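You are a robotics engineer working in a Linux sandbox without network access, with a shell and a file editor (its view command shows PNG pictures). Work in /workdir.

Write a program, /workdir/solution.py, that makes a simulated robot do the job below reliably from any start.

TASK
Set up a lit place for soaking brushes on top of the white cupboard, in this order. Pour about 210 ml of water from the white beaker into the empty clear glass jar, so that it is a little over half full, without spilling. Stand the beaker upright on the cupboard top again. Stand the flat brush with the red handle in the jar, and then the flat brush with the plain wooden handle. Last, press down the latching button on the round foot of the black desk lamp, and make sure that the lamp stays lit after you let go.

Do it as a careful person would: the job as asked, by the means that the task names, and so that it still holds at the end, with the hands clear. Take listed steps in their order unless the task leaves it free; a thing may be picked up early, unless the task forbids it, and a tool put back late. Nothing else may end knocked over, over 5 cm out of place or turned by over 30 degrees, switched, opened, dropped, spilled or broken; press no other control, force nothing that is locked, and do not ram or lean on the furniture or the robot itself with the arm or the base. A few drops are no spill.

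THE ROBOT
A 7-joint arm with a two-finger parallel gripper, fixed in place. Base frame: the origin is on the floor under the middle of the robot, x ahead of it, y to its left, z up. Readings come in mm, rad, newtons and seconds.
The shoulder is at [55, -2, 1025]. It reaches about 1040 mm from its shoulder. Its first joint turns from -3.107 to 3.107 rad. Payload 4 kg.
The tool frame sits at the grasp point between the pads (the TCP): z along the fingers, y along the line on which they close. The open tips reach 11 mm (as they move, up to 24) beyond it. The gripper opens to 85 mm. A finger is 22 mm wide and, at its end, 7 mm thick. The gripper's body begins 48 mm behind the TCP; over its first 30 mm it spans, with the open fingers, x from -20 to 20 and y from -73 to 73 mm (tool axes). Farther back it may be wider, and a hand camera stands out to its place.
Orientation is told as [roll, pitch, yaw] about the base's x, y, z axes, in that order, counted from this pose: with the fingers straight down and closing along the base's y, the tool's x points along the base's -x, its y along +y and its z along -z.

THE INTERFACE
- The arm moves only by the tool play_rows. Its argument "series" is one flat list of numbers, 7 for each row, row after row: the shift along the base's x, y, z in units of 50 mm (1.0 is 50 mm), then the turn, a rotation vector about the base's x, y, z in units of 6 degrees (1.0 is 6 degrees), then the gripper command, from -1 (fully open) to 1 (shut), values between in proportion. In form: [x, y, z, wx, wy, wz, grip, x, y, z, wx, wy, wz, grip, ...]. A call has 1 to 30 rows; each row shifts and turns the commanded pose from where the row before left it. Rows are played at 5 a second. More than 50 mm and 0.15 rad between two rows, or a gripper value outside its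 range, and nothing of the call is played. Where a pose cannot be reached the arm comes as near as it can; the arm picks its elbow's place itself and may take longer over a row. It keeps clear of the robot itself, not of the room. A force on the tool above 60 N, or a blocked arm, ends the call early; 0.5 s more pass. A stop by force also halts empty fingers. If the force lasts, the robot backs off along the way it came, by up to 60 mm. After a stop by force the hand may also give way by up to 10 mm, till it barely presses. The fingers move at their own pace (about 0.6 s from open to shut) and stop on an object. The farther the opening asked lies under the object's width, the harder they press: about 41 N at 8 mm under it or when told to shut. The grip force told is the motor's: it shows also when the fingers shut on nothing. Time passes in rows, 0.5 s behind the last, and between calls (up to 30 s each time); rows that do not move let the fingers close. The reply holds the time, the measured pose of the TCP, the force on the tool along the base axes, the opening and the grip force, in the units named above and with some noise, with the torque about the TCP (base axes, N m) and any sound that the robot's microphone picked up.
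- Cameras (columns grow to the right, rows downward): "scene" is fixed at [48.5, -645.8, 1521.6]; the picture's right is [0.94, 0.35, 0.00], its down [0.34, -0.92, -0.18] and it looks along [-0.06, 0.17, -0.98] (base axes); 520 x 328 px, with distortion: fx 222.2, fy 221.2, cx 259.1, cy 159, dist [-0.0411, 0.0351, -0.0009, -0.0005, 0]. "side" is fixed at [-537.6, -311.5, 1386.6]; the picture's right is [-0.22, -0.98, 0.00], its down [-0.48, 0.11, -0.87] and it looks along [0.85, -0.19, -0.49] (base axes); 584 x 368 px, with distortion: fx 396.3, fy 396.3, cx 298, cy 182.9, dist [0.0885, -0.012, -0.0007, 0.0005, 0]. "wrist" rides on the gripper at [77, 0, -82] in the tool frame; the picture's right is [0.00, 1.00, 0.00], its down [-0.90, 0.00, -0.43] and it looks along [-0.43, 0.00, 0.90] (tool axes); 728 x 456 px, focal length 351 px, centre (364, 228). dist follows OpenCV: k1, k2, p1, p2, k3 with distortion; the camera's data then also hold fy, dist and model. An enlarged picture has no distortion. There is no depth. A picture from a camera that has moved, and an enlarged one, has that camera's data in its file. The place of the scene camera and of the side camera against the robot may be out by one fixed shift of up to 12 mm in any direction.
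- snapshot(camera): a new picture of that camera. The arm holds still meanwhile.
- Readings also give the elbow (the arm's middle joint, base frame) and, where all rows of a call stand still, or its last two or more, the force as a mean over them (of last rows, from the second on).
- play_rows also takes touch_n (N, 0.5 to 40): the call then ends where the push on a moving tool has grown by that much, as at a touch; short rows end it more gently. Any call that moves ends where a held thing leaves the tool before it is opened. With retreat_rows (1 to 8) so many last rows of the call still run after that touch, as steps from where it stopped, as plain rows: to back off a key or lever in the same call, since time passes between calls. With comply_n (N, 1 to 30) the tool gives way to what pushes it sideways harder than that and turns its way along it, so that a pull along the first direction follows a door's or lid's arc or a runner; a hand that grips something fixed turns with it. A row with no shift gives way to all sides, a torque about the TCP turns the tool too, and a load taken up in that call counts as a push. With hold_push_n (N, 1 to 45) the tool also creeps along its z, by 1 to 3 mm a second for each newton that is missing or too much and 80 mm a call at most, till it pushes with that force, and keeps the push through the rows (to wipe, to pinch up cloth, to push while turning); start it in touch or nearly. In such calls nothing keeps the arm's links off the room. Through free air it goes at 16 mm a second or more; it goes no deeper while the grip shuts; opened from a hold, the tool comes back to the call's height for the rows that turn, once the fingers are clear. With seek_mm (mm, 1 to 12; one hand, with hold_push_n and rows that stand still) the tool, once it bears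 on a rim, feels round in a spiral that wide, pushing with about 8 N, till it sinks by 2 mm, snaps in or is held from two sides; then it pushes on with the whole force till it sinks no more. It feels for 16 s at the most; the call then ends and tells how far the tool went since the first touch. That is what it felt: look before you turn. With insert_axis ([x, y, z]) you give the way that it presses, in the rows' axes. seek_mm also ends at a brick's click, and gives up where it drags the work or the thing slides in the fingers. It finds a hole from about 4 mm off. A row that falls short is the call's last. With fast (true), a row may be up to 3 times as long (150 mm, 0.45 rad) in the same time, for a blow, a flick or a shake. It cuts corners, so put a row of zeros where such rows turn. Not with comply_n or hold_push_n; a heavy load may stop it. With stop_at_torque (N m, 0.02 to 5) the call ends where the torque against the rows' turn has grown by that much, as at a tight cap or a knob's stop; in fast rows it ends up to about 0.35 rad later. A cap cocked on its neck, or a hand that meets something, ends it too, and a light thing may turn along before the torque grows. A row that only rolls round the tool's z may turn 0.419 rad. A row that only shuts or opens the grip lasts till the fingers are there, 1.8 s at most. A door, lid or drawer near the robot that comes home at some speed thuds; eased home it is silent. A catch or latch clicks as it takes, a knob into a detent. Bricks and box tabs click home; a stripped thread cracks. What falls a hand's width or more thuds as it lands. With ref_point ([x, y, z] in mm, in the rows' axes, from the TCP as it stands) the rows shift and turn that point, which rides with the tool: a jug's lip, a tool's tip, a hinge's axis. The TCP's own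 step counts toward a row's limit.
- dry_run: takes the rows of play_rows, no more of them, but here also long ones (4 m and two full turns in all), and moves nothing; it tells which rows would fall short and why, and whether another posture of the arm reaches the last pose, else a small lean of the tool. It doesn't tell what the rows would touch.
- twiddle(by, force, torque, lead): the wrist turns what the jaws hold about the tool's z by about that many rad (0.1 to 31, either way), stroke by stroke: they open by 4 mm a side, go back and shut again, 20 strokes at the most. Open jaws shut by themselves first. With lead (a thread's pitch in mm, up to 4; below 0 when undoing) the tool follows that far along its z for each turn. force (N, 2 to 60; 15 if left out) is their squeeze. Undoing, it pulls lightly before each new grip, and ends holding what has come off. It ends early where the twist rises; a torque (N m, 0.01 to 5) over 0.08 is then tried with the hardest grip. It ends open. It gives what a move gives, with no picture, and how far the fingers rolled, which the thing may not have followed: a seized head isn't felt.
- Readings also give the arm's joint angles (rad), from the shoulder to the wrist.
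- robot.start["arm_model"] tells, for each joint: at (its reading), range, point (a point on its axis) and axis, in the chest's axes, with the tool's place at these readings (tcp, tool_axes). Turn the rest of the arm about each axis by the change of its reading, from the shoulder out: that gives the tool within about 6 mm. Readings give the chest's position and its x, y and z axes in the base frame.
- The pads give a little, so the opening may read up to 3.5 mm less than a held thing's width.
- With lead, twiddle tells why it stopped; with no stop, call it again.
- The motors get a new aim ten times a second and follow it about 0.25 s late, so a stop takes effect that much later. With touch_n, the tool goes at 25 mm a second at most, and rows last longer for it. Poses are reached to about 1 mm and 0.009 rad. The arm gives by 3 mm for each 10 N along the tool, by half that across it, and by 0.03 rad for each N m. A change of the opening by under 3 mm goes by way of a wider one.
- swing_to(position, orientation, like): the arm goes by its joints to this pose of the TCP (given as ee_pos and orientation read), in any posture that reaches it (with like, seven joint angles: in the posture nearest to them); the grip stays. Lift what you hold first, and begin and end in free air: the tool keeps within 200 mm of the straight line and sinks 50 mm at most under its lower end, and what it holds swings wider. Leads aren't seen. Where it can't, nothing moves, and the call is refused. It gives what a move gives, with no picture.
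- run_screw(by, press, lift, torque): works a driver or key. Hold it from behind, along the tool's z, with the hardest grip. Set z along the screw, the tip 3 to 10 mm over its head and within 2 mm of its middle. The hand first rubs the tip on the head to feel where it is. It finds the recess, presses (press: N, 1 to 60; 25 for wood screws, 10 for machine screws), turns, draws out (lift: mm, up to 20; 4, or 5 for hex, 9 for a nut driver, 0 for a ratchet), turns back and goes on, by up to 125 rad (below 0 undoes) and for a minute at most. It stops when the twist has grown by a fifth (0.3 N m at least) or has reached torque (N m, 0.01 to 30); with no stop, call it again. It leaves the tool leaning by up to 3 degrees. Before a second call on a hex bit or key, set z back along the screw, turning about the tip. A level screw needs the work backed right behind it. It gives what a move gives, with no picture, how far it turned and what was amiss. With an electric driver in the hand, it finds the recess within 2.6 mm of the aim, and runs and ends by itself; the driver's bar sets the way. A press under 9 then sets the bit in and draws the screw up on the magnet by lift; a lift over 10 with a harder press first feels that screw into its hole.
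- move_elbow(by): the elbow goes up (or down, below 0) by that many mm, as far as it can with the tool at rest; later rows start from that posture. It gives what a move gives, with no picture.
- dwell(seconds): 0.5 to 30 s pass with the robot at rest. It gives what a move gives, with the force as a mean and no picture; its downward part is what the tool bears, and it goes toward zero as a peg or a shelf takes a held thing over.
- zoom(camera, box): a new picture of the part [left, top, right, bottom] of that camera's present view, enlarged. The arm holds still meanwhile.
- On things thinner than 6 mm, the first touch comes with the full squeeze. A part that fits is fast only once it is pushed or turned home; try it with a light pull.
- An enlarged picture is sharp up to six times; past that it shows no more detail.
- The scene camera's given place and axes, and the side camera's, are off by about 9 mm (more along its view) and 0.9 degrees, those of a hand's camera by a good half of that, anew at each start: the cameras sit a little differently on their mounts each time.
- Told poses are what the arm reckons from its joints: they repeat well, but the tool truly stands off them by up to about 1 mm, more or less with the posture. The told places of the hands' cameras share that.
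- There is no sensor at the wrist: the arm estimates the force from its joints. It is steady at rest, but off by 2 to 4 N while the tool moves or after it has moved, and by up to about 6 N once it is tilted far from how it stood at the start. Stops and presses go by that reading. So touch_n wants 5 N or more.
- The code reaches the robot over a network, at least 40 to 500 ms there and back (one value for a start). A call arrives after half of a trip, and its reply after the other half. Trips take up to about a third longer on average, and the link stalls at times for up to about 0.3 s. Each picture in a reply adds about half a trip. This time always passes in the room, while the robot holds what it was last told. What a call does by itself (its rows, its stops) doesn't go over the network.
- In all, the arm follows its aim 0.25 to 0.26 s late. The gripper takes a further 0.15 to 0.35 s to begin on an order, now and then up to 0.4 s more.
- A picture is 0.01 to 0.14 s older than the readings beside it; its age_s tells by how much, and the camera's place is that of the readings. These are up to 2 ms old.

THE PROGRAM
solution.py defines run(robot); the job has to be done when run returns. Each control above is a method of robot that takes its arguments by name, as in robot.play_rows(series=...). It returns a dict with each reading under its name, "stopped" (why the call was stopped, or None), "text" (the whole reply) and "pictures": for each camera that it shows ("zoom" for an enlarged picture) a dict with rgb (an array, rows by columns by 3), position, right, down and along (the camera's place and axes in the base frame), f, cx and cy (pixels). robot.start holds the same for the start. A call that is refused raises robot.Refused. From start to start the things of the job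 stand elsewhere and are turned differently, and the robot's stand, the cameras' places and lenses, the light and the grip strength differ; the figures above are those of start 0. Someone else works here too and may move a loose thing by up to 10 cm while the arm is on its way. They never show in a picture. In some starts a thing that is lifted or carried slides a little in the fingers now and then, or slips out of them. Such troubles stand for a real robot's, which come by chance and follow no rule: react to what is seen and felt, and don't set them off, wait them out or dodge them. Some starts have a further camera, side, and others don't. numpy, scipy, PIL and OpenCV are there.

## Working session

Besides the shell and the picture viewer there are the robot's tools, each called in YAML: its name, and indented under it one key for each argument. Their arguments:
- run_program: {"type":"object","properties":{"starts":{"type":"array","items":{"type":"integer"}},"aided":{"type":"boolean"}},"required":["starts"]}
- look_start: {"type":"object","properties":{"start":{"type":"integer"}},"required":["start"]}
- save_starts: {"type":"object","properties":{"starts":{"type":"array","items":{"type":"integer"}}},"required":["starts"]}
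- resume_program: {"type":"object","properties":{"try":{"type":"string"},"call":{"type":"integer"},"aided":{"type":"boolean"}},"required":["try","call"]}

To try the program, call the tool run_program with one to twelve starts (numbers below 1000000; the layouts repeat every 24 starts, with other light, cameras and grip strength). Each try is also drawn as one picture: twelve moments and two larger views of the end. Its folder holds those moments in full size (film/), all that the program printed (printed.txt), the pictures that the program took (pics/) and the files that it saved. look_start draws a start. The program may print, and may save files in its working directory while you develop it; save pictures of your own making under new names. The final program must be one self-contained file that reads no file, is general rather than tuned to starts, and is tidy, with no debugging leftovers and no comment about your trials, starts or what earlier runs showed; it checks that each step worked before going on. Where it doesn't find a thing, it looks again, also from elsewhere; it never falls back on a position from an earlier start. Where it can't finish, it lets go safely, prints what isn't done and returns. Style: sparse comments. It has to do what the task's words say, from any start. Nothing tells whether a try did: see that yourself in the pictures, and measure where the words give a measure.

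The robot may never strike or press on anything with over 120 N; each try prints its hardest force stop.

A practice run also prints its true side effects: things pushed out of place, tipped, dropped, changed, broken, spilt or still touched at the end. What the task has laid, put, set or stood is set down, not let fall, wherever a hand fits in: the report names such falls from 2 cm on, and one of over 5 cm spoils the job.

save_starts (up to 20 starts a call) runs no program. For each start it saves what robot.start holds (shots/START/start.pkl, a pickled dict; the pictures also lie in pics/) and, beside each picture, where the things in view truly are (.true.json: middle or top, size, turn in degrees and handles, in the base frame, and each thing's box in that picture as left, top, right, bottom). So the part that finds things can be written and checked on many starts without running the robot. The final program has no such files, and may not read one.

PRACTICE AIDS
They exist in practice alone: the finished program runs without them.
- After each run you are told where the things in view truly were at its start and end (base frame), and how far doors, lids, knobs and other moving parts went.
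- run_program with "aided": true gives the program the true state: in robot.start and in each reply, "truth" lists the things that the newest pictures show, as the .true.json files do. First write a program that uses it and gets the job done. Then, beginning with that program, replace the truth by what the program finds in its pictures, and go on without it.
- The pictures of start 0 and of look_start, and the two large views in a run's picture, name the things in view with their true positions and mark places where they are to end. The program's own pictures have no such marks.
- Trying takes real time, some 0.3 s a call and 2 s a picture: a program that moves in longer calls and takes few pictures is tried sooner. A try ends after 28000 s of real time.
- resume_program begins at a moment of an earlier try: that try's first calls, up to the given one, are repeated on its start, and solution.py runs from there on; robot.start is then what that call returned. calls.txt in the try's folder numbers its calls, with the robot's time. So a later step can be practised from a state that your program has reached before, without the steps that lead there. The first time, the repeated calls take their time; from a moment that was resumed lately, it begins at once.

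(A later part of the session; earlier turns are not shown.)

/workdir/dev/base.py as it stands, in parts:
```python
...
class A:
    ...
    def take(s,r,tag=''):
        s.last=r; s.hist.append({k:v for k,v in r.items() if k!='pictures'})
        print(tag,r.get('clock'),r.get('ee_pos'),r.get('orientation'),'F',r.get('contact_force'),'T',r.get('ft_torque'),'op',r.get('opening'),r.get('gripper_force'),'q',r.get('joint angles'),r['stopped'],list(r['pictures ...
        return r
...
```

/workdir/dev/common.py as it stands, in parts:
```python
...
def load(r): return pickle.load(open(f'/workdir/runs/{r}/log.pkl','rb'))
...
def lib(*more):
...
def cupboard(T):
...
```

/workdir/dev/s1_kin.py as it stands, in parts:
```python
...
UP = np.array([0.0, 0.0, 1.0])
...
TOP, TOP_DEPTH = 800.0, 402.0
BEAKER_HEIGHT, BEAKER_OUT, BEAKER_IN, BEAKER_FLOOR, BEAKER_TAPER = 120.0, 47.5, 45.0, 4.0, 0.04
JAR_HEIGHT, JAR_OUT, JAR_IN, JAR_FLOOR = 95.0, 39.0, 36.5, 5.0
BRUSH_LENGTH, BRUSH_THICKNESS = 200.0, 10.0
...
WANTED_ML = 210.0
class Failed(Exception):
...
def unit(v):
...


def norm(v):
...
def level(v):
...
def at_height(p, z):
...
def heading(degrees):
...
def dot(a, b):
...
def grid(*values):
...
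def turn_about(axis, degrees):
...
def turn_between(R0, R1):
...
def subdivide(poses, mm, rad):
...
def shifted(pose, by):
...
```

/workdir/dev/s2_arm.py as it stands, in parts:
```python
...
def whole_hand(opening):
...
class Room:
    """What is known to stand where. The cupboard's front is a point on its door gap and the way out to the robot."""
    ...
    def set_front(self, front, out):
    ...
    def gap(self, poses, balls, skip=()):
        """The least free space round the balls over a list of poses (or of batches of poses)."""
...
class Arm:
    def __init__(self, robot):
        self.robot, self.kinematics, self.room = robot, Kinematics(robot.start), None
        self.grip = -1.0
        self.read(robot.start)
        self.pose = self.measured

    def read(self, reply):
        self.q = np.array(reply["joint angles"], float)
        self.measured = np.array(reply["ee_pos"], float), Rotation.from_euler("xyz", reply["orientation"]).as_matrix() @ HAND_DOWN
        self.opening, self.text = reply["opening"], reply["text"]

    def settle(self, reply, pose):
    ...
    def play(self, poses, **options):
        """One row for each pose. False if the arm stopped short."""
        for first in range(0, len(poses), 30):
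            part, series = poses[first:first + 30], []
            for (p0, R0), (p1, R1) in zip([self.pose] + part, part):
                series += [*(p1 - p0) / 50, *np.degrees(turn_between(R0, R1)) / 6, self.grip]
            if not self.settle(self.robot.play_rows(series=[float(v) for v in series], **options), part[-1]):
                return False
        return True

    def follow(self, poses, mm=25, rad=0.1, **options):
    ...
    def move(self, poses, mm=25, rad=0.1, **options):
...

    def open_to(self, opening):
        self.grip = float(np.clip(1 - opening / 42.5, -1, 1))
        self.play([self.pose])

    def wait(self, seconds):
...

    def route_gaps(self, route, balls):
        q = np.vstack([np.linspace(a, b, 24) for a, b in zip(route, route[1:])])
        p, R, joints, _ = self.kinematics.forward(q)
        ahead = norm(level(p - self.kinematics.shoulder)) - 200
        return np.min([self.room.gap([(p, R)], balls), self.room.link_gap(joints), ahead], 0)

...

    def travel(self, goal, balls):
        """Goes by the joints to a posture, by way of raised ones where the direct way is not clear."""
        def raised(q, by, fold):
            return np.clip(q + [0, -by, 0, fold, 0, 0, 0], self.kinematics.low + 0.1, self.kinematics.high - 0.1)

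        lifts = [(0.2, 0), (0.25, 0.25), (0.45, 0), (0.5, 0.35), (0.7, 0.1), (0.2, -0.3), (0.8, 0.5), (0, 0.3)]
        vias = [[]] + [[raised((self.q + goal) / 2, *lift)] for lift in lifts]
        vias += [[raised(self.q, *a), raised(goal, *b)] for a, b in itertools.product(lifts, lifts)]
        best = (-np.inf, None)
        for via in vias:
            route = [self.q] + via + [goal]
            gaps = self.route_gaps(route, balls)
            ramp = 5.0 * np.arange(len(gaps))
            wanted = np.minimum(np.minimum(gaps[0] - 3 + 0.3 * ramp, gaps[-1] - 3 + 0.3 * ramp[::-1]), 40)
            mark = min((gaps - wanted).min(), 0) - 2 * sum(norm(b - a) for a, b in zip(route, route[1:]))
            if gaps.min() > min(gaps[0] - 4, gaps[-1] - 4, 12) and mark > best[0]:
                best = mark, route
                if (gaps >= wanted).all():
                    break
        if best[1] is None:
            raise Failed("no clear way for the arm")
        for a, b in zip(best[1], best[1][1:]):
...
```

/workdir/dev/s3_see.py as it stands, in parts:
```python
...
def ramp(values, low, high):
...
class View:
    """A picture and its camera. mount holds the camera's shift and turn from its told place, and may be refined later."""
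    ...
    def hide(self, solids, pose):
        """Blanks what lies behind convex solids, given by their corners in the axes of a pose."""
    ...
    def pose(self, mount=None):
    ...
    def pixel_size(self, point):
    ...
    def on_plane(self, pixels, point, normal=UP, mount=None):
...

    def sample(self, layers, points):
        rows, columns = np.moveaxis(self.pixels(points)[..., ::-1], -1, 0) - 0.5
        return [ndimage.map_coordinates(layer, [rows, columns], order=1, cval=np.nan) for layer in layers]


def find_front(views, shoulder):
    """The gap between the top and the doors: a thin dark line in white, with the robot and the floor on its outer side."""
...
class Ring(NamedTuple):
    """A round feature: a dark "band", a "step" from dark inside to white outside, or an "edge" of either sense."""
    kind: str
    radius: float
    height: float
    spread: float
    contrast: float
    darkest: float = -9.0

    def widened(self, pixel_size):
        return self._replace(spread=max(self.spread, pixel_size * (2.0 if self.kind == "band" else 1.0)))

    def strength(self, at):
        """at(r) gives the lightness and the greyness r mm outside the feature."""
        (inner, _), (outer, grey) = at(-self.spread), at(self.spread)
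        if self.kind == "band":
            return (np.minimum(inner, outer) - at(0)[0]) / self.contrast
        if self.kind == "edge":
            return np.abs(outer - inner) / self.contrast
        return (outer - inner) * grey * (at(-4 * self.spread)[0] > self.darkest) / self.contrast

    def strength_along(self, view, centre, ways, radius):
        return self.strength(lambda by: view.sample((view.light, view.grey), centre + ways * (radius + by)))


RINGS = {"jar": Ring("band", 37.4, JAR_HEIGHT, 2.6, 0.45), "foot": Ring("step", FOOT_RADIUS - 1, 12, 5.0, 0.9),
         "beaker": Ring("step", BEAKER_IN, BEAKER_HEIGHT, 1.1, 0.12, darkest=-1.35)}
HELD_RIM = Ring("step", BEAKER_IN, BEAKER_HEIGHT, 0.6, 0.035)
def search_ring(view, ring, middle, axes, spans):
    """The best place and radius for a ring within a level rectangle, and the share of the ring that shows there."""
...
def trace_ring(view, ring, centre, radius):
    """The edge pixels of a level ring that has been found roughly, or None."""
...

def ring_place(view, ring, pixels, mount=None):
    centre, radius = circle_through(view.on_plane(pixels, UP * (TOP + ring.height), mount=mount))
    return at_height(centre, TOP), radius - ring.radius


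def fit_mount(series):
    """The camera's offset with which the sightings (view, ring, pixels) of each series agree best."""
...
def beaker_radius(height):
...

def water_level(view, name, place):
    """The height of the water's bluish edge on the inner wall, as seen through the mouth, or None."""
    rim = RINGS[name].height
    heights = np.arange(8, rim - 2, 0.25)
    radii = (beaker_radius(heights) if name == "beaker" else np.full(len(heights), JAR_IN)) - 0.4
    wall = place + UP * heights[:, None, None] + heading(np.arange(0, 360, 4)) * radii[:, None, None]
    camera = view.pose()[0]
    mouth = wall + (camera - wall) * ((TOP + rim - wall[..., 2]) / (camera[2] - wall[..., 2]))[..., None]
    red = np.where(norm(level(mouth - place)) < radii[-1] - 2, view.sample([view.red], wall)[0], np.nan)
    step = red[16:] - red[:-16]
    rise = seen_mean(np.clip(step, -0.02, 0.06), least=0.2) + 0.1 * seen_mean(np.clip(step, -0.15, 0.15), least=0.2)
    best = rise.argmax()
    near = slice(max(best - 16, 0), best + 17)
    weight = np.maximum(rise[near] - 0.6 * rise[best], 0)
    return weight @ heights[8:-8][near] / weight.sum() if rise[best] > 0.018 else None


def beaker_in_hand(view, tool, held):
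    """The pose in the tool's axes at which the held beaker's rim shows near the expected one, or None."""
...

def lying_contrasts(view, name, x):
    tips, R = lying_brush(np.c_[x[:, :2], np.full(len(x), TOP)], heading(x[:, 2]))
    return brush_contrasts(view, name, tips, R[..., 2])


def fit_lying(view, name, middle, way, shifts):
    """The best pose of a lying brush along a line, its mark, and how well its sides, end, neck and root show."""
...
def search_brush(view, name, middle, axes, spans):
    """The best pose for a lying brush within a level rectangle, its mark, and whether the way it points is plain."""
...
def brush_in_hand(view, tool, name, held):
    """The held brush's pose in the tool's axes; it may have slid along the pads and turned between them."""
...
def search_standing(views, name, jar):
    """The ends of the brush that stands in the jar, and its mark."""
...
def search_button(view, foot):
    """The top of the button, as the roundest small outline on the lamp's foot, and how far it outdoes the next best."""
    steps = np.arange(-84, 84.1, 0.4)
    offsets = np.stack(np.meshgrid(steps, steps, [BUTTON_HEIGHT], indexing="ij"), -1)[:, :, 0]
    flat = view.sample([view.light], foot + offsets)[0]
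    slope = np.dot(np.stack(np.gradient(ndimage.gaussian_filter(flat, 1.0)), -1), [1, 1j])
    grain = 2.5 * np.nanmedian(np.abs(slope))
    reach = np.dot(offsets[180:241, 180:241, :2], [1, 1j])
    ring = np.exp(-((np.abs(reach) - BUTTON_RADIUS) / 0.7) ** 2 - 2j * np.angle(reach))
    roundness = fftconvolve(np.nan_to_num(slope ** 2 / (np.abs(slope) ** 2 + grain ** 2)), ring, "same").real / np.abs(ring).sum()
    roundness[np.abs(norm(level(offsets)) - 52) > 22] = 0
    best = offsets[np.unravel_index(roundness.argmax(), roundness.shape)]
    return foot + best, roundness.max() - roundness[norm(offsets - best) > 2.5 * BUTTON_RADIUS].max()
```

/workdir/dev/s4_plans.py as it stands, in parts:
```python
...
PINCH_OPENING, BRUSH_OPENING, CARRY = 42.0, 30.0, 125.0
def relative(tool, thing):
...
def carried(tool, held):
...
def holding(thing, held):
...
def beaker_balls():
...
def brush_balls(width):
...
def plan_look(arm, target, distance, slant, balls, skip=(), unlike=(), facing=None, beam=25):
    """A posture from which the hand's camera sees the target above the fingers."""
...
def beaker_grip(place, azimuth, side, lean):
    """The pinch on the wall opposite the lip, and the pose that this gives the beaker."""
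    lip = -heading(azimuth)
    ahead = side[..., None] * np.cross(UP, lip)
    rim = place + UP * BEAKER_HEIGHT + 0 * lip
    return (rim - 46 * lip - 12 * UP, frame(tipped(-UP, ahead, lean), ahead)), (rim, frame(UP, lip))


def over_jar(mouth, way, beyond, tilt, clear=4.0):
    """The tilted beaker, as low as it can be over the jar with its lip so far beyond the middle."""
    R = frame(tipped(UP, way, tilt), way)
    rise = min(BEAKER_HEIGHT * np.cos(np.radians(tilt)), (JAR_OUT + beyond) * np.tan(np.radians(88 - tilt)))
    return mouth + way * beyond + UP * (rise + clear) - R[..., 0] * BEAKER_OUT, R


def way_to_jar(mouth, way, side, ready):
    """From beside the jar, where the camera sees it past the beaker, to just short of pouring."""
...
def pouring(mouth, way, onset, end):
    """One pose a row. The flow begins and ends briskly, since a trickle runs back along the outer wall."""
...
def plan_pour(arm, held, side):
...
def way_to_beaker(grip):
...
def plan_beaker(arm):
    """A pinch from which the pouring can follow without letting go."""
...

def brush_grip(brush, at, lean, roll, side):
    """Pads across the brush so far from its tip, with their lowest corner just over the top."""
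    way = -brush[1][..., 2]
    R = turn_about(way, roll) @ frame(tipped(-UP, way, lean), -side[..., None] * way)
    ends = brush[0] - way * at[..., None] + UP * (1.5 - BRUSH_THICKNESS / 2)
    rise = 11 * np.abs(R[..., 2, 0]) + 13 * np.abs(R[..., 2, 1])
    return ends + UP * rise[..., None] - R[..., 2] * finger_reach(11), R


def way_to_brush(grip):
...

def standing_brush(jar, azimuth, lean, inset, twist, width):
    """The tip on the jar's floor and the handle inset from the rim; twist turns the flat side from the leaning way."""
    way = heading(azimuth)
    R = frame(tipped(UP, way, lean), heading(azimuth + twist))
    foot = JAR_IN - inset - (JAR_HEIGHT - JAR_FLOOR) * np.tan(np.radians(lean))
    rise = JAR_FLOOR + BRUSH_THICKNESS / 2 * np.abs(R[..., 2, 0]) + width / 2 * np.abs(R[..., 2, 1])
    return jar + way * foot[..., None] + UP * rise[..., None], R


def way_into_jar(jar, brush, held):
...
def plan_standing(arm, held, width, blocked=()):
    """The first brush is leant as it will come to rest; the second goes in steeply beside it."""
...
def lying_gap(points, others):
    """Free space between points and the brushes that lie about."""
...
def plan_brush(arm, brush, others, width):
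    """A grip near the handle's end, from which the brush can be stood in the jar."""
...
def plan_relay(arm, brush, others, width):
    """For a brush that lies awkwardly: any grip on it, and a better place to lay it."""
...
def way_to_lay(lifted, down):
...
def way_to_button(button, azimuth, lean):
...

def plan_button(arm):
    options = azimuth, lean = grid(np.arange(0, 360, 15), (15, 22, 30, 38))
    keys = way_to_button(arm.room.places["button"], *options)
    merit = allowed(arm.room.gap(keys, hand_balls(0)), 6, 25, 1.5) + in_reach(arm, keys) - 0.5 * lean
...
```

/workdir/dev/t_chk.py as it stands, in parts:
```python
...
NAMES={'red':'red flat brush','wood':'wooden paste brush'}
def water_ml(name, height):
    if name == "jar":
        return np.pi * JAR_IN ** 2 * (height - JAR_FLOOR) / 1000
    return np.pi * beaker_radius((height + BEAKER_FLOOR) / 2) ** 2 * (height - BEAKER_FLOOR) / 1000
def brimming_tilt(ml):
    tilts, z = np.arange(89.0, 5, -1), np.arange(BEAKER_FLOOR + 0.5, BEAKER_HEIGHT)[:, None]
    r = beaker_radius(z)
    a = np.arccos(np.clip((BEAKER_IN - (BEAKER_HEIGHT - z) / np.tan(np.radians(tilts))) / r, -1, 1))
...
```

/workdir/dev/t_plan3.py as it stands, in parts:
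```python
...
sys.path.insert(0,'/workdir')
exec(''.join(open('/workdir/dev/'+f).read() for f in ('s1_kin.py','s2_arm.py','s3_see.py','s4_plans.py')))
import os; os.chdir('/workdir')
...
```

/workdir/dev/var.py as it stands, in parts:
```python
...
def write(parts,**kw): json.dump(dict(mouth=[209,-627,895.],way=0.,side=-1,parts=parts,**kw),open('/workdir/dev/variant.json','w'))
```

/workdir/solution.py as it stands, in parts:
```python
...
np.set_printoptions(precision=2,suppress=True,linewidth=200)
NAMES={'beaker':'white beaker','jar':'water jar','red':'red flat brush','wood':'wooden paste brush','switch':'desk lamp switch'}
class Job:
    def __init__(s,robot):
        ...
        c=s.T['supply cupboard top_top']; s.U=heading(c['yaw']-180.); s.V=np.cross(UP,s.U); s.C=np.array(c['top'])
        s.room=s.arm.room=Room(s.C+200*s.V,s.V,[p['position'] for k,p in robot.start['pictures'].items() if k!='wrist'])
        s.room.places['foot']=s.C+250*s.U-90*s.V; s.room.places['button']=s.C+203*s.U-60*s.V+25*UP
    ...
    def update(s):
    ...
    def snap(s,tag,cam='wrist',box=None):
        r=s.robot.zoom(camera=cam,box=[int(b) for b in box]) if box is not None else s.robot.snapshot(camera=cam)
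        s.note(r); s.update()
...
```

```bash
cd /workdir/dev; python3 - <<'E'
s=open('s3_see.py').read()
s=s.replace('''    contrast: float
    darkest: float = -9.0
''','''    contrast: float
    least_share: float = 0.5
    darkest: float = -9.0
''')
s=s.replace('BEAKER_HEIGHT, 1.1, 0.12, darkest=-1.35)','BEAKER_HEIGHT, 1.1, 0.12, least_share=0.62, darkest=-1.35)')
s=s.replace('''def ring_place(view''','''def ring_shows(view, ring, place):
    """Whether the ring is where it is expected, judged by as little of it as is in view."""
    centre, radii = at_height(place, TOP + ring.height), ring.radius + np.linspace(-2, 2, 9)[:, None]
    strength = ring.widened(view.pixel_size(centre)).strength_along(view, centre, heading(np.arange(0, 360, 3))[:, None], radii)
    strength = strength[np.isfinite(strength).all(1)]
    return len(strength) >= 4 and (strength.max(1) > 0.5).mean() > 0.8


def ring_place(view''')
s=s.replace('''def water_level(view''','''def water_ml(name, height):
    if name == "jar":
        return np.pi * JAR_IN ** 2 * (height - JAR_FLOOR) / 1000
    return np.pi * beaker_radius((height + BEAKER_FLOOR) / 2) ** 2 * (height - BEAKER_FLOOR) / 1000


def water_level(view''')
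s=s.replace('''def lying_contrasts(view''','''def brush_middle(brush):
    return brush[0] + brush[1][:, 2] * BRUSH_LENGTH / 2


def lying_contrasts(view''')
open('s3_see.py','w').write(s)
s=open('s4_plans.py').read()
s=s.replace('''def over_jar(mouth''','''def sagged(grip, beaker):
    """The beaker's pose once it hangs from the pinch."""
    sag = turn_about(beaker[1][:, 1], 2.3)
    return grip[0] + sag @ (beaker[0] - grip[0]) + 2 * unit(level(grip[1][:, 0])) - beaker[1][:, 0], sag @ beaker[1]


def brimming_tilt(ml):
    """The tilt at which so much water stands level with the beaker's lip."""
    tilts, z = np.arange(89.0, 5, -1), np.arange(BEAKER_FLOOR + 0.5, BEAKER_HEIGHT)[:, None]
    radius = beaker_radius(z)
    wet = np.arccos(np.clip((BEAKER_IN - (BEAKER_HEIGHT - z) / np.tan(np.radians(tilts))) / radius, -1, 1))
    return np.interp(ml, (radius ** 2 * (wet - np.sin(wet) * np.cos(wet))).sum(0) / 1000, tilts)


def over_jar(mouth''')
open('s4_plans.py','w').write(s)
E
cat > s5_job.py <<'E'


# ---------------------------------------------------------------- the job

TITLES = {"beaker": "the beaker", "jar": "the jar", "foot": "the lamp", "red": "the red brush", "wood": "the wooden brush"}
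WIDTHS = {"red": 24.0, "wood": 30.0}
POUR_LAG = 7.6


class Eye:
    """Finds things with the hand's camera and keeps the room's model up to date."""

    def __init__(self, robot, arm):
        self.robot, self.arm, self.room = robot, arm, None
        self.mount = np.zeros(6)
        self.sightings = {name: [] for name in RINGS}
        self.lying = {}

    def see(self):
        return View(self.robot.snapshot(camera="wrist")["pictures"]["wrist"], self.mount, self.arm.measured, self.arm.opening)

    def look(self, target, distance, slant, **wishes):
        q = plan_look(self.arm, target, distance, slant, self.arm.balls(), **wishes)
        if q is None:
            return None
        self.arm.travel(q)
        return self.see()

    def middle(self, name):
        if name in self.room.places:
            return self.room.places[name] + UP * RINGS[name].height
        return brush_middle(self.lying[name]) if name in self.lying else None

    def strip(self, point, half_length):
        """A rectangle over the whole depth of the top."""
        room = self.room
        middle = room.front + room.along * dot(point - room.front, room.along) - room.out * (TOP_DEPTH / 2 - 5)
        return middle, (room.along, room.out), (half_length, TOP_DEPTH / 2 + 10)

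    def spot(self, name, views, anywhere=False):
        """Notes where the views show a thing, if they do; it is sought near its last place or anywhere."""
        if name in WIDTHS:
            brush, _, sure = max((search_brush(view, name, *self.strip(view.aim() if anywhere else self.middle(name), 450 if anywhere else 240))
                                  for view in views), key=lambda found: found[1])
            if brush is not None and (sure or anywhere):
                self.lying[name] = brush
                return True
            return False
        ring, series, seen = RINGS[name], self.sightings[name], []
        for view in views:
            area = self.strip(view.aim(), 520) if anywhere else (self.middle(name), np.eye(3), (115, 115))
            centre, radius, share = search_ring(view, ring, *area)
            if share > ring.least_share:
                seen.append((share, view, centre, trace_ring(view, ring, centre, radius)))
        for _, view, centre, pixels in sorted(seen, key=lambda found: found[0]):
            place = at_height(centre, TOP) if pixels is None else ring_place(view, ring, pixels)[0]
            if series and norm(place - self.room.places[name]) > 25:
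                series.clear()
            self.room.places[name] = place
            if pixels is not None:
                series.append((view, ring, pixels))
        return bool(seen)

    def sweep(self, names, shift=0.0):
        room, views = self.room, []
        here = dot(self.arm.kinematics.shoulder - room.front, room.along)
        for along, back in ((30, 330), (60, 170), (260, 250)):
            view = self.look(room.front + room.along * (here + along + shift) - room.out * back, 420, 15, facing=-room.out)
            if view:
                views.append(view)
                self.spot("foot", [view], "foot" not in room.places)
        if not views:
            raise Failed("the hand cannot look over the top")
        for name in names:
            self.spot(name, views, True)
        return views

    def find(self, name, distance, slant, unlike=()):
        """A near view of a thing. Where it does not show, the hand looks from other sides and over the whole top."""
        unlike, misses = list(unlike), 0
        for _ in range(8):
            if misses in (2, 4, 6) or self.middle(name) is None:
                self.sweep([name], 70 * ((misses + 1) % 3 - 1) if misses else 120)
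            target = self.middle(name)
            view = target is not None and self.look(target, distance * (1 + 0.3 * (misses % 2)), slant + 12 * (misses % 2),
                                                    skip=(name,), unlike=unlike, beam=45 if name in RINGS else 25)
            if not view or not self.spot(name, [view]):
                misses += 1
                unlike.append(self.arm.pose[1])
            elif norm(self.middle(name) - target) < 45:
                return view
        raise Failed(f"{TITLES[name]} is not to be seen")

    def find_cupboard(self):
        arm, pictures = self.arm, self.robot.start["pictures"]
        shoulder, (p, R) = arm.kinematics.shoulder, arm.pose
        views = [View(pictures["wrist"], self.mount, arm.measured, arm.opening)]
        inward = unit(level(shoulder - p))
        front = find_front(views, shoulder)
        for roll, pitch in ((50, 0), (-50, 0), (0, 25), (0, -25)):
            if front is None:
                arm.move([(p + 40 * (inward + UP), turn_about(np.cross(inward, UP), pitch) @ turn_about(UP, roll) @ R)])
                views.append(self.see())
                front = find_front(views, shoulder)
        if front is None:
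            raise Failed("the cupboard is not to be seen")
        fixed = [View(picture) for camera, picture in pictures.items() if camera != "wrist"]
        self.room = arm.room = Room(*front, [view.told[0] for view in fixed])
        for view in sorted(fixed, key=lambda view: -view.told[1][2, 2]) + views:
            centre, _, share = search_ring(view, RINGS["foot"], *self.strip(shoulder, 900))
            if share > RINGS["foot"].least_share:
                self.room.places["foot"] = at_height(centre, TOP)

    def survey(self):
        """Finds everything, and the camera's offset on its mount from how the rims show in different views."""
        room, names = self.room, ("jar", "beaker")
        views = self.sweep(names)
        for name in names:
            self.find(name, 190, 8)
            self.find(name, 240, 30, [self.arm.pose[1]])
        series = [self.sightings[name] for name in names]
        if min(map(len, series)) < 2:
            raise Failed("the rims do not show clearly")
        self.mount[:] = fit_mount(series)
        places = np.array([[ring_place(*sighting)[0] for sighting in sightings[-2:]] for sightings in series])
        if norm(places[:, 0] - places[:, 1]).max() > 3:
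            for sightings in series:
                sightings.clear()
            raise Failed("the views do not agree")
        room.places.update(zip(names, places.mean(1)))
        room.set_front(*find_front(views, self.arm.kinematics.shoulder) or (room.front, room.out))
        for name in ("foot", *WIDTHS):
            self.spot(name, views, True)

    def water_in(self, name):
        """The millilitres in the jar or the beaker, once two views agree on the level; else None."""
        heights, unlike = [], []
        for slant in (32, 24, 40, 32):
            view = self.find(name, 230, slant, unlike)
            unlike.append(self.arm.pose[1])
            height = water_level(view, name, self.room.places[name])
            if height is not None:
                agreeing = [other for other in heights if abs(other - height) < 2.5]
                if agreeing:
                    return water_ml(name, np.mean(agreeing + [height]))
                heights.append(height)
        return None

    def standing(self, name, views=()):
        """The ends of a brush if it stands in the jar, else None."""
        views, unlike = list(views), []
        for slant in (35, 45, 25):
            view = self.look(self.room.places["jar"] + UP * 120, 310, slant, skip=("jar", "standing"), unlike=unlike)
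            unlike.append(self.arm.pose[1])
            if view and self.spot("jar", [view]):
                views = views[-1:] + [view]
                ends, mark = search_standing(views, name, self.room.places["jar"])
                if mark > 0.47:
                    return ends
        return None

    def find_button(self):
        room, unlike = self.room, []
        button = search_button(self.find("foot", 280, 25), room.places["foot"])[0]
        for slant in (15, 40, 28, 15):
            view = self.look(button, 180, slant, skip=("foot",), unlike=unlike)
            unlike.append(self.arm.pose[1])
            if view:
                before, (button, margin) = button, search_button(view, room.places["foot"])
                if margin > 0.1 and norm(button - before) < 6:
                    return button
        raise Failed("the lamp's button is not to be seen")


class Job:
    def __init__(self, robot):
        self.robot, self.arm = robot, Arm(robot)
        self.eye = Eye(robot, self.arm)
        self.holds, self.held, self.home, self.way = None, None, None, []
        self.darkest = np.inf

    @property
    def room(self):
        return self.arm.room

    def persist(self, step, tries):
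        """Repeats a step, from a safe state, till it goes through."""
        for attempt in range(tries):
            try:
                return step(attempt)
            except (Failed, self.robot.Refused) as trouble:
                if attempt == tries - 1:
                    raise
                print(f"Trying again: {trouble}.")
                self.recover()

    def hold(self, name, held):
        self.holds, self.held, self.arm.load = name, held, np.zeros((0, 4))
        if name in WIDTHS:
            balls = brush_balls(WIDTHS[name])
            self.arm.load = np.c_[held[0] + balls[:, :3] @ held[1].T, balls[:, 3]]

    def check_hold(self):
        if self.arm.opening < 3.5:
            raise Failed(f"{TITLES[self.holds]} has slipped out")

    def back_out(self):
        way, self.way = self.way, []
        self.arm.retrace(way)

    def release(self, opening, way):
        self.arm.open_to(opening)
        self.hold(None, None)
        self.way = way
        self.back_out()

    def recover(self):
        self.arm.wait(1.0)
        if self.holds is None or self.arm.opening < 3.5:
            self.release(max(self.arm.opening, PINCH_OPENING if self.holds == "beaker" else BRUSH_OPENING), self.way)
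        elif self.holds == "beaker":
            self.set_beaker_down()
        else:
            self.back_out()

    def let_go(self):
        self.recover()
        if self.holds:
            self.put_brush_back()

    def get_bearings(self):
        self.eye.find_cupboard()
        self.persist(lambda _: self.eye.survey(), 3)

    # ---- pouring

    def fill_jar(self):
        full = self.persist(lambda _: self.eye.water_in("beaker"), 2)
        if full is None:
            raise Failed("the water in the beaker is not to be seen")
        poured = 0.0
        for _ in range(7):
            self.tipped = False
            try:
                self.pour(self.take_beaker(), full - poured, WANTED_ML - poured)
                self.set_beaker_down()
            except (Failed, self.robot.Refused) as trouble:
                print(f"Pouring was interrupted: {trouble}.")
                self.recover()
                self.eye.find("jar", 220, 12)
                self.eye.find("beaker", 220, 12)
            if self.tipped:
                left, filled = self.eye.water_in("beaker"), self.eye.water_in("jar")
                if left is None and filled is None:
                    raise Failed("the water is not to be seen")
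                poured = max(filled or 0, 0 if left is None else full - left)
                if poured > WANTED_ML - 25:
                    return print(f"The jar holds about {filled or poured:.0f} ml.")
        raise Failed("too little water has reached the jar")

    def take_beaker(self):
        """Pinches the beaker's wall and lifts it; tells on which side of the lip the camera is."""
        arm, room, eye = self.arm, self.room, self.eye
        plan, expected = plan_beaker(arm), room.places["beaker"]
        if not plan:
            raise Failed("the beaker is out of reach")
        options, q, _ = plan
        arm.open_to(PINCH_OPENING)
        arm.travel(q)
        self.way = way_to_beaker(beaker_grip(expected, *options)[0])[:3]
        arm.move(self.way[:2], 20)
        if not eye.spot("beaker", [eye.see()]) or norm(room.places["beaker"] - expected) > 8:
            raise Failed("the beaker has been moved")
        grip, self.home = beaker_grip(room.places["beaker"], *options)
        *self.way, lifted = way_to_beaker(grip)
        arm.move([grip], 8, touch_n=9)
        arm.open_to(0)
        if not 4 < arm.opening < 13:
            arm.open_to(PINCH_OPENING)
            raise Failed("the fingers have missed the beaker's wall")
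        self.hold("beaker", relative(grip, sagged(grip, self.home)))
        self.way = [lifted, grip]
        arm.move([shifted(grip, UP * 25)], 8)
        self.see_past_beaker()
        arm.move([lifted], 20)
        self.way = []
        return options[1]

    def see_past_beaker(self):
        """Measures how the beaker hangs, and gives the view of all else."""
        self.check_hold()
        view, tool = self.eye.see(), self.arm.measured
        self.hold("beaker", beaker_in_hand(view, tool, self.held) or self.held)
        view.hide([beaker_balls()[:, :3] * [1.08, 1.08, 1] + UP * 2], carried(tool, self.held))
        return view

    def carry(self, beakers, mm, rad):
        self.arm.move([holding(beaker, self.held) for beaker in beakers], mm, rad)

    def pour(self, side, water, wanted):
        room, onset, doubted = self.room, brimming_tilt(water), False
        for _ in range(5):
            plan, expected = plan_pour(self.arm, self.held, side), room.places["jar"]
            if not plan:
                raise Failed("the beaker cannot be tipped over the jar")
            offset, way = plan
            self.carry(way_to_jar(expected + offset, way, side, onset - 5)[:1], 18, 0.06)
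            if not self.eye.spot("jar", [self.see_past_beaker()]):
                raise Failed("the jar has been moved")
            if norm(room.places["jar"] - expected) > 6:
                doubted = False
                continue
            mouth = room.places["jar"] + offset
            path = way_to_jar(mouth, way, side, onset - 5)
            self.way = [holding(beaker, self.held) for beaker in path]
            self.carry(path[1:3], 15, 0.045)
            self.carry(path[3:4], 10, 0.03)
            self.see_past_beaker()
            self.carry(path[4:], 4, 0.01)
            self.arm.wait(1.5)
            if ring_shows(self.see_past_beaker(), RINGS["jar"], room.places["jar"]) or doubted:
                break
            doubted = True
            self.back_out()
        else:
            raise Failed("the jar does not stay in place")
        self.tipped = True
        rows = pouring(mouth, way, onset, brimming_tilt(water - wanted) + POUR_LAG)
        if self.arm.play([holding(beaker, self.held) for beaker in rows]):
            self.arm.wait(2.0)
        self.carry([over_jar(mouth, way, 12, onset - 13, 18)], 10, 0.04)
        self.way = self.way[:3]
        self.back_out()

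    def set_beaker_down(self):
        """Stands the beaker where it stood, or as near to there as the top is free."""
        arm, room = self.arm, self.room
        self.back_out()
        for shift in free_spots(room, self.home, self.held, self.eye.lying.values()):
            place = shifted(self.home, shift)
            self.carry([shifted(place, UP * CARRY)], 20, 0.08)
            self.see_past_beaker()
            down = holding(place, self.held)
            self.way = [shifted(down, UP * CARRY), down]
            if arm.follow([shifted(down, UP * 12)], 10, touch_n=9):
                arm.follow([shifted(down, -UP * 10)], 2, touch_n=8)
            if arm.pose[0][2] - down[0][2] < 10 or arm.opening < 3.5:
                room.places["beaker"] = at_height(place[0], TOP)
                return self.release(PINCH_OPENING, way_to_beaker(arm.pose)[:3])
            self.back_out()
        raise Failed("there is no room for the beaker")

    # ---- the brushes

    def stand_brush(self, name):
        self.over_jar, self.missed, self.blocked = False, 0, []

        def attempt(_):
            if self.holds is None and not (self.over_jar and self.stands(name)):
                self.over_jar = False
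                self.fetch(name)
            if self.holds and not self.stands(name, [self.insert(name)]):
                raise Failed(f"{TITLES[name]} does not stand in the jar")

        self.persist(attempt, 8)

    def stands(self, name, views=()):
        ends = self.eye.standing(name, views)
        self.room.standing = self.room.standing[:list(WIDTHS).index(name)]
        if ends is not None:
            self.room.standing.append(ends)
            self.eye.lying.pop(name, None)
        return ends is not None

    def fetch(self, name):
        """Takes a brush up by its handle; one that lies awkwardly is first laid down anew."""
        arm, eye = self.arm, self.eye
        for _ in range(3):
            view = eye.find(name, 300, 8)
            for other in set(eye.lying) - {name}:
                eye.spot(other, [view])
            scene = eye.lying[name], [brush for other, brush in eye.lying.items() if other != name], WIDTHS[name]
            plan = plan_brush(arm, *scene)
            if plan:
                self.pick(name, *plan[:2])
                return self.back_out()
            plan = plan_relay(arm, *scene)
            if not plan:
                break
            self.pick(name, *plan[:2])
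            self.lay(plan[2])
        raise Failed(f"{TITLES[name]} cannot be gripped where it lies")

    def pick(self, name, options, q):
        arm, expected = self.arm, self.eye.lying[name]
        arm.open_to(BRUSH_OPENING)
        arm.travel(q)
        self.way = way_to_brush(brush_grip(expected, *options))[:3]
        arm.move(self.way[:2], 20)
        brush, mark, _ = fit_lying(self.eye.see(), name, brush_middle(expected), -expected[1][:, 2], np.arange(-6, 7, 2.0))
        if mark < 0.42 or norm(brush[0] - expected[0]) > 9:
            raise Failed(f"{TITLES[name]} has been moved")
        *self.way, low, high = way_to_brush(brush_grip(brush, *options))
        grip = self.way[2]
        arm.move([shifted(grip, UP * 7)], 8, touch_n=9)
        arm.follow([shifted(grip, -UP * 9)], 1.5, touch_n=6)
        if arm.pose[0][2] - grip[0][2] > 4.5:
            raise Failed(f"something is in the way of the fingers at {TITLES[name]}")
        closing_drop = 1.0 - 10 * abs(grip[1][2, 1])
        arm.move([shifted(arm.pose, UP * (1.0 + closing_drop - 0.7 * min(self.missed, 2)))], 3)
        arm.open_to(0)
        if not 6 < arm.opening < 13.5:
            self.missed += 1
            raise Failed(f"the fingers have missed {TITLES[name]}")
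        self.hold(name, relative(arm.measured, brush))
        self.home, self.way = (brush, arm.q), [high, low, grip]
        arm.move([low], 8)
        self.see_brush()
        self.home = brush, arm.q

    def see_brush(self):
        """Measures how the brush sits in the fingers, and tells by how much that has changed."""
        self.check_hold()
        before = self.held
        held, mark = brush_in_hand(View(self.eye.see().picture, self.eye.mount), self.arm.measured, self.holds, before)
        if mark > 0.3:
            self.hold(self.holds, held)
        return norm(self.held[0] - before[0])

    def lay(self, place):
        arm, name, self.way = self.arm, self.holds, []
        arm.move(way_to_lay(arm.pose, holding(place, self.held))[:2], 20)
        self.see_brush()
        down = holding(place, self.held)
        self.way = [arm.pose, down]
        if arm.follow([shifted(down, UP * 7)], 8, touch_n=9):
            arm.follow([shifted(down, -UP * 1.5)], 1.5, touch_n=6)
        self.eye.lying[name] = place
        self.release(BRUSH_OPENING, way_to_brush(arm.pose)[:3])

    def put_brush_back(self):
        place, q = self.home
        self.arm.travel(q)
        self.lay(place)

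    def insert(self, name):
        """Lowers the brush to the jar's floor and lets go; gives a view from the withdrawn hand."""
        arm, room, width = self.arm, self.room, WIDTHS[name]
        self.eye.find("jar", 270, 20)
        for _ in range(3):
            self.check_hold()
            plan = plan_standing(arm, self.held, width, self.blocked)
            if not plan:
                self.put_brush_back()
                raise Failed(f"{TITLES[name]} cannot be stood up from this grip")
            self.over_jar = True
            arm.travel(plan[1])
            if self.see_brush() < 12:
                break
        goal = standing_brush(room.places["jar"], *plan[0], width)
        above, entry, down, *away = way_into_jar(room.places["jar"], goal, self.held)
        self.way = [above, entry, down]
        arm.move([above], 12)
        if arm.follow([entry, shifted(down, UP * 8)], 8, touch_n=7):
            arm.follow([shifted(down, -UP * 8)], 1.5, touch_n=5)
        self.check_hold()
        if arm.pose[0][2] - down[0][2] > 15:
            self.blocked.append(plan[0][0])
            raise Failed(f"{TITLES[name]} has met something in the jar")
        arm.move([shifted(arm.pose, UP * 1.5)], 2)
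        self.release(BRUSH_OPENING, away[::-1] + [arm.pose])
        room.standing.append((goal[0], goal[0] + goal[1][:, 2] * BRUSH_LENGTH))
        return self.eye.see()

    # ---- the lamp

    def light_lamp(self):
        self.persist(self.press_button, 5)

    def press_button(self, attempt):
        arm, room, eye = self.arm, self.room, self.eye
        button, force = eye.find_button(), min(10 + 6 * attempt, 28)
        plan = plan_button(arm, button)
        if not plan:
            raise Failed("the lamp's button is out of reach")
        options, q, _ = plan
        arm.open_to(0)
        arm.travel(q)
        outlook, view = arm.pose, eye.see()
        seen, margin = search_button(view, room.places["foot"])
        if margin > 0.1 and norm(seen - button) < 5:
            button = (button + seen) / 2
        hover, near, pressed = way_to_button(button, *options)
        self.way = [outlook, hover, near, pressed]
        arm.move([hover, near], 8, touch_n=9)
        arm.follow([shifted(pressed, -UP * (2 + 0.35 * force))], 1.5, touch_n=force)
        self.back_out()
        arm.wait(3.0)
        if brightening(view, eye.see()) < 0.15:
            raise Failed("the lamp has not stayed lit")

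    def check_jar(self):
        self.arm.open_to(85)
        for name in WIDTHS:
            if self.eye.standing(name) is None:
                raise Failed(f"{TITLES[name]} no longer stands in the jar")


def run(robot):
    job = Job(robot)
    steps = [("finding the things", job.get_bearings),
             ("pouring the water and standing the beaker down", job.fill_jar),
             ("standing the red brush in the jar", lambda: job.stand_brush("red")),
             ("standing the wooden brush in the jar", lambda: job.stand_brush("wood")),
             ("switching the lamp on", job.light_lamp),
             ("checking that the brushes still stand", job.check_jar)]
    for done, (_, step) in enumerate(steps):
        try:
            step()
        except (Failed, robot.Refused) as trouble:
            print(f"Stopped: {trouble}. Not done: {'; '.join(title for title, _ in steps[done:])}.")
            try:
                job.let_go()
            except (Failed, robot.Refused) as trouble:
                print(f"The hand could not be cleared: {trouble}.")
            return
    print("Done: both brushes stand in the water and the lamp is lit.")
E
python3 - <<'E'
s=open('/workdir/dev/s2_arm.py').read()
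s=s.replace('''        self.grip = -1.0
        self.read(robot.start)''','''        self.grip, self.load = -1.0, np.zeros((0, 4))
        self.read(robot.start)''')
s=s.replace('''        self.opening, self.text = reply["opening"], reply["text"]
''','''        self.opening = reply["opening"]

    def balls(self):
        return np.vstack([whole_hand(self.opening), self.load])
''')
s=s.replace('''    def open_to(self''','''    def retrace(self, way):
        """Goes back to the start of a way from wherever on it the hand is."""
        if way:
            poses = way[:1] + subdivide(way, 14, 0.05)
            nearest = np.argmin([norm(p - self.pose[0]) + 200 * norm(turn_between(R, self.pose[1])) for p, R in poses])
            self.move(poses[max(nearest - 1, 0)::-1], 22, 0.08)

    def open_to(self''')
s=s.replace('''    def route_gaps(self, route, balls):''','''    def route_gaps(self, route):''').replace('self.room.gap([(p, R)], balls), self.room.link_gap','self.room.gap([(p, R)], self.balls()), self.room.link_gap')
s=s.replace('def travel(self, goal, balls):','def travel(self, goal):').replace('self.route_gaps(route, balls)','self.route_gaps(route)')
s=s.replace('''            ramp = 5.0 * np.arange(len(gaps))
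            wanted = np.minimum(np.minimum(gaps[0] - 3 + 0.3 * ramp, gaps[-1] - 3 + 0.3 * ramp[::-1]), 40)''','''            rise = 1.5 * np.arange(len(gaps)) - 3
            wanted = np.minimum(np.minimum(gaps[0] + rise, gaps[-1] + rise[::-1]), 40)''')
open('/workdir/dev/s2_arm.py','w').write(s)
s=open('/workdir/dev/s3_see.py').read()
s=s.replace('''    def sample(self, layers''','''    def aim(self):
        return self.on_plane(np.array([[self.picture["cx"], self.picture["cy"]]]), UP * TOP)[0]

    def sample(self, layers''')
s+='''

def brightening(before, after):
    """By how much the lamp's warm light has grown between two views from the same place."""
    return np.log(after.picture["rgb"][..., 0].mean() / before.picture["rgb"][..., 0].mean())
'''
open('/workdir/dev/s3_see.py','w').write(s)
s=open('/workdir/dev/s4_plans.py').read()
s=s.replace('''def plan_button(arm):''','''def plan_button(arm, button):''').replace('way_to_button(arm.room.places["button"], *options)','way_to_button(button, *options)')
s=s.replace('''def brush_grip(brush''','''def free_spots(room, home, held, brushes):
    """Shifts from the beaker's first place, none towards the near end of the top, at which it can be set down."""
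    along, out = grid((0, 30, 60), (0, -30, 30, -60, 60, -110, 110))
    shifts = room.along * along[:, None] + room.out * out[:, None]
    places = home[0] + shifts, np.broadcast_to(home[1], (len(shifts), 3, 3))
    free = np.min([room.gap([places], beaker_balls(), ("beaker", "top")), lying_gap(places[0], brushes) - BEAKER_OUT,
                   room.gap(way_to_beaker(holding(places, held)), whole_hand(PINCH_OPENING), ("beaker",)),
                   dot(room.front - places[0], room.out) - 40], 0)
    return shifts[np.argsort(norm(shifts) + 30 * np.maximum(2 - free, 0))[:4]]


def brush_grip(brush''')
open('/workdir/dev/s4_plans.py','w').write(s)
E
cat > trace.py <<'E'


# ---- development trace
import pickle as _pickle, time as _time, traceback as _tb
np.set_printoptions(precision=2, suppress=True, linewidth=220)
_out, _log, _state = open('out.txt', 'w'), [], {'T': {}, 'stack': [], 'clock': 0, 'calls': 0}
def _fmt(v):
    if isinstance(v, View): return 'V%d' % [e[1] is v.picture for e in _log].index(True) if any(e[1] is v.picture for e in _log) else 'V'
    if isinstance(v, np.ndarray): return 'R' if v.shape == (3, 3) else str(v.round(2)) if v.size < 10 else f'<{v.shape}>'
    if isinstance(v, (float, np.floating)): return '%.2f' % v
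    if isinstance(v, Ring): return v.kind + str(int(v.radius))
    if isinstance(v, (list, tuple)): return '(' + ','.join(_fmt(x) for x in v[:5]) + ')'
    if isinstance(v, (str, int, bool, np.integer, np.bool_, type(None))): return str(v)
    return '.'
def _say(*a): print('%5.0f' % _state['clock'], ' ' * len(_state['stack']) + ' '.join(map(str, a)), file=_out, flush=True)
def _wrap(f, name, brief):
    def g(*a, **k):
        args = ' '.join(x for x in (_fmt(v) for v in a) if x != '.')
        if not brief: _say('>', name, args[:90]); _state['stack'].append(name)
        t = _time.process_time()
        try: r = f(*a, **k)
        except Exception as e:
            _say('!', name, repr(e)); raise
        finally:
            if not brief: _state['stack'].pop()
        t = _time.process_time() - t
        if brief or r is not None: _say('=', name, args[:22] if brief else '', '->', _fmt(r), '%.1fs' % t if t > 1 else '')
        return r
    return g
for _n in 'find_front search_ring ring_place_ ring_shows fit_mount water_level search_brush brush_in_hand beaker_in_hand search_standing search_button brightening plan_beaker plan_pour plan_brush plan_relay plan_button'.split():
    if _n in globals(): globals()[_n] = _wrap(globals()[_n], _n, True)
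for _c, _ns in ((Eye, 'sweep find survey water_in standing find_button find_cupboard'), (Job, 'recover fill_jar take_beaker pour set_beaker_down stand_brush fetch pick lay insert press_button check_jar put_brush_back')):
    for _n in _ns.split():
        if hasattr(_c, _n): setattr(_c, _n, _wrap(getattr(_c, _n), _n, False))
_NAMES = {'beaker': 'white beaker', 'jar': 'water jar', 'red': 'red flat brush', 'wood': 'wooden paste brush'}
_spot = Eye.spot
def _spot2(s, name, views, anywhere=False):
    ok = _spot(s, name, views, anywhere); t = _state['T'].get(_NAMES.get(name))
    _say('spot', name, ok, _fmt(s.middle(name)), 'err ' + _fmt((s.middle(name) - t['centre'])[:2].round(1)) if ok and t else '')
    return ok
Eye.spot = _spot2
class _Robot:
    def __init__(s, r):
        s.r, s.start, s.Refused = r, r.start, r.Refused; s.note(r.start)
    def note(s, rep):
        for t in rep.get('truth', []):
            k = t['name'] + ('_top' if 'top' in t else ''); old = _state['T'].get(k)
            if old and k in _NAMES.values() and norm(np.subtract(t['centre'], old['centre'])) > 6: _say('TRUTH', k, old['centre'], '->', t['centre'], t.get('yaw'), t.get('tilt'))
            _state['T'][k] = t
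    def __getattr__(s, n):
        def f(**k):
            _state['calls'] += 1
            try: rep = getattr(s.r, n)(**k)
            except s.Refused as e: _say('REFUSED', n, e); raise
            _state['clock'] = rep.get('clock', _state['clock'])
            if n in ('snapshot', 'zoom'):
                s.note(rep); j = _state['job']
                _log.append(('/'.join(_state['stack'][-2:]), list(rep['pictures'].values())[0], dict(_state['T']), j.arm.measured, j.arm.opening, j.held, j.eye.mount.copy()))
                _say('pic', len(_log) - 1, 'call', _state['calls'])
            elif rep['stopped'] or 'heard' in rep['text'] or 'touch_n' in k or (n == 'play_rows' and len(k['series']) == 7):
                _say(n, 'call', _state['calls'], 'at', np.array(rep['ee_pos']), 'F', rep['contact_force'], 'op', rep['opening'], rep['stopped'] or '', *[l for l in rep['text'].splitlines() if 'heard' in l])
            return rep
        return f
_init = Job.__init__
def _init2(s, robot): _state['job'] = s; _init(s, robot)
Job.__init__ = _init2
_run = run
def run(robot):
    try: _run(_Robot(robot))
    except Exception: print(_tb.format_exc()[-900:]); _say(_tb.format_exc())
    _pickle.dump(_log, open('log.pkl', 'wb'))
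E
cat > build.sh <<'E'
#!/bin/bash
cd /workdir/dev
cat s1_kin.py s2_arm.py s3_see.py s4_plans.py s5_job.py $1 > ../solution.py
python3 -m pyflakes ../solution.py 2>/dev/null | head; python3 -c "import ast;ast.parse(open('/workdir/solution.py').read())"; wc -l ../solution.py
E
chmod +x build.sh; ./build.sh trace.py; df -h /workdir | tail -1
```

```text
1723 ../solution.py
/dev/vda        252G  2.4G   79G   3% /
```

```bash
cd /workdir/dev; cat > t_front.py <<'E'
from common import *
globals().update(lib('s5_job')); import summ2, time, glob, os
os.chdir('/workdir')
class R: pass
for i in sorted(int(f.split('/')[1]) for f in glob.glob('shots/*/start.pkl')):
    s=pickle.load(open(f'shots/{i}/start.pkl','rb')); T=summ2.load(i); C,U,V=cupboard(T); r=R(); r.start=s
    j=Job(r); j.eye.find_cupboard(); e=j.room.places['foot']-C-250*U+90*V; feet=[]
    for cam,p in s['pictures'].items():
        w=View(p,np.zeros(6),j.arm.measured,85) if cam=='wrist' else View(p)
        c,rad,share=search_ring(w,RINGS['foot'],*j.eye.strip(j.arm.kinematics.shoulder,900))
        feet.append(f"{cam[:2]} {share:.2f} {norm((c-C-250*U+90*V)[:2]):4.0f}")
    print(i,f'{e@U:.0f} {e@V:.0f}',*feet,end=' || ' if i%2==0 else '\n')
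E
python3 t_front.py
```

```text
0 17 -4 sc 0.87   17 wr 0.44   15 si 0.66   19 || 1 -7 13 sc 0.77   38 wr 0.91   15 si 0.62   42
2 -10 86 sc 0.75   87 wr 0.43   31 si 0.64   17 || 3 -28 -8 sc 0.84   29 wr 0.18  809 si 0.65   25
4 14 6 sc 0.68   37 wr 0.63   15 si 0.64   22 || 5 -11 7 sc 0.74   15 wr 0.93   13 si 0.67   34
6 -15 2 sc 0.84   66 wr 0.89   15 si 0.66    6 || 7 -26 -2 sc 0.85   26 wr 0.45    3 si 0.63   64
8 -13 -2 sc 0.89   13 wr 0.27  522 si 0.74   40 || 9 -4 5 sc 0.83   13 wr 0.93    6 si 0.66   57
10 2 18 sc 0.92   18 wr 0.37   22 si 0.67    8 || 11 -10 -6 sc 0.89   16 wr 0.92   11 si 0.65   15
12 -27 0 sc 0.90   12 wr 0.73   27 si 0.64   20 || 13 -2 3 sc 0.69   13 wr 0.69    3 si 0.64   16
14 -0 3 sc 0.88    7 wr 0.95    3 si 0.61   38 || 15 0 1 sc 0.92   22 wr 0.92    1 si 0.67   23
16 -12 9 sc 0.79   19 wr 0.97   15 si 0.62   48 || 17 -4 9 sc 0.87    7 wr 0.93   10 si 0.60   26
18 -0 2 sc 0.60   11 wr 0.79    3 si 0.65   39 || 19 -5 -2 sc 0.90   21 wr 0.95    5 si 0.60   10
20 -0 8 sc 0.85   24 wr 0.66    8 si 0.66   46 || 21 -7 2 sc 0.74   19 wr 0.86    7 si 0.68   74
22 -6 -12 sc 0.82   13 wr 0.23  553 si 0.64   30 || 23 -4 4 sc 0.87   21 wr 0.94    5 si 0.64   24
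24 -1 8 sc 0.92   17 wr 0.73    9 si 0.59   85 || 25 -12 5 sc 0.88    6 wr 0.90   13 si 0.67   24
26 -20 7 sc 0.94   26 wr 0.90   21 si 0.71   40 || 27 -15 11 sc 0.85   20 wr 0.95   18 si 0.63   60
28 -2 2 sc 0.92   21 wr 0.85    3 si 0.58   47 || 29 -7 2 sc 0.88    7 wr 0.33  579 si 0.65   50
30 -3 7 sc 0.81   25 wr 0.86    7 si 0.65   32 || 31 -6 25 sc 0.82   26 wr 0.28    7 si 0.88   18
33 -4 16 sc 0.92   22 wr 0.95   16 si 0.61   28
34 -5 -1 sc 0.88   21 wr 0.91    5 si 0.59   21 || 35 -8 18 sc 0.90   20 wr 0.30  336 si 0.63   22
36 -19 27 sc 0.91   14 wr 0.96   33 si 0.61   15 || 37 -7 -0 sc 0.93    9 wr 0.93    7 si 0.63   34
38 -14 13 sc 0.79   15 wr 0.88   19 si 0.55   17 || 39 -17 12 sc 0.92   27 wr 0.55   21 si 0.60   62
40 4 -3 sc 0.87   33 wr 0.90    5 si 0.57    5 || 41 -8 6 sc 0.93    6 wr 0.87   11 si 0.64   11
42 -4 5 sc 0.72   14 wr 0.89    6 si 0.68   46 || 43 2 6 sc 0.67    6 wr 0.46   12 si 0.61   59
44 10 20 sc 0.89   23 wr 0.37   36 si 0.62    9 || 45 -13 6 sc 0.82   32 wr 0.56   14 si 0.60   46
46 -6 -0 sc 0.90    6 wr 0.45   20 si 0.59   38 || 47 -12 9 sc 0.85   26 wr 0.84   15 si 0.68   13
48 2 -6 sc 0.62    6 wr 0.33  493 si 0.74   38 || 49 2 7 sc 0.88   13 wr 0.70    8 si 0.57   26
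50 -25 10 sc 0.94   27 wr 0.49   22 si 0.65   49 || 51 -9 10 sc 0.92   13 wr 0.96   13 si 0.64   87
52 -17 -8 sc 0.89   19 wr 0.41  219 si 0.66   34 || 53 -3 14 sc 0.88   23 wr 0.87   14 si 0.62   26
54 -21 8 sc 0.68   12 wr 0.59   23 si 0.60   38 || 55 3 -2 sc 0.86   15 wr 0.54    3 si 0.64   42
57 -10 11 sc 0.86    9 wr 0.52   12 si 0.63   18
58 -1 9 sc 0.89   17 wr 0.96    9 si 0.59   26 || 59 -4 -1 sc 0.91   24 wr 0.88    4 si 0.67   29
60 -4 16 sc 0.93   11 wr 0.97   16 si 0.69   26 || 61 -6 -2 sc 0.85   32 wr 0.72    6 si 0.59   21
62 -6 0 sc 0.90   23 wr 0.95    6 si 0.62   39 || 63 -10 -0 sc 0.82   30 wr 0.96   10 si 0.70   34
64 -27 -5 sc 0.72   28 wr 0.43    7 si 0.62   26 || 65 -8 -5 sc 0.86   11 wr 0.94    9 si 0.76   44
```

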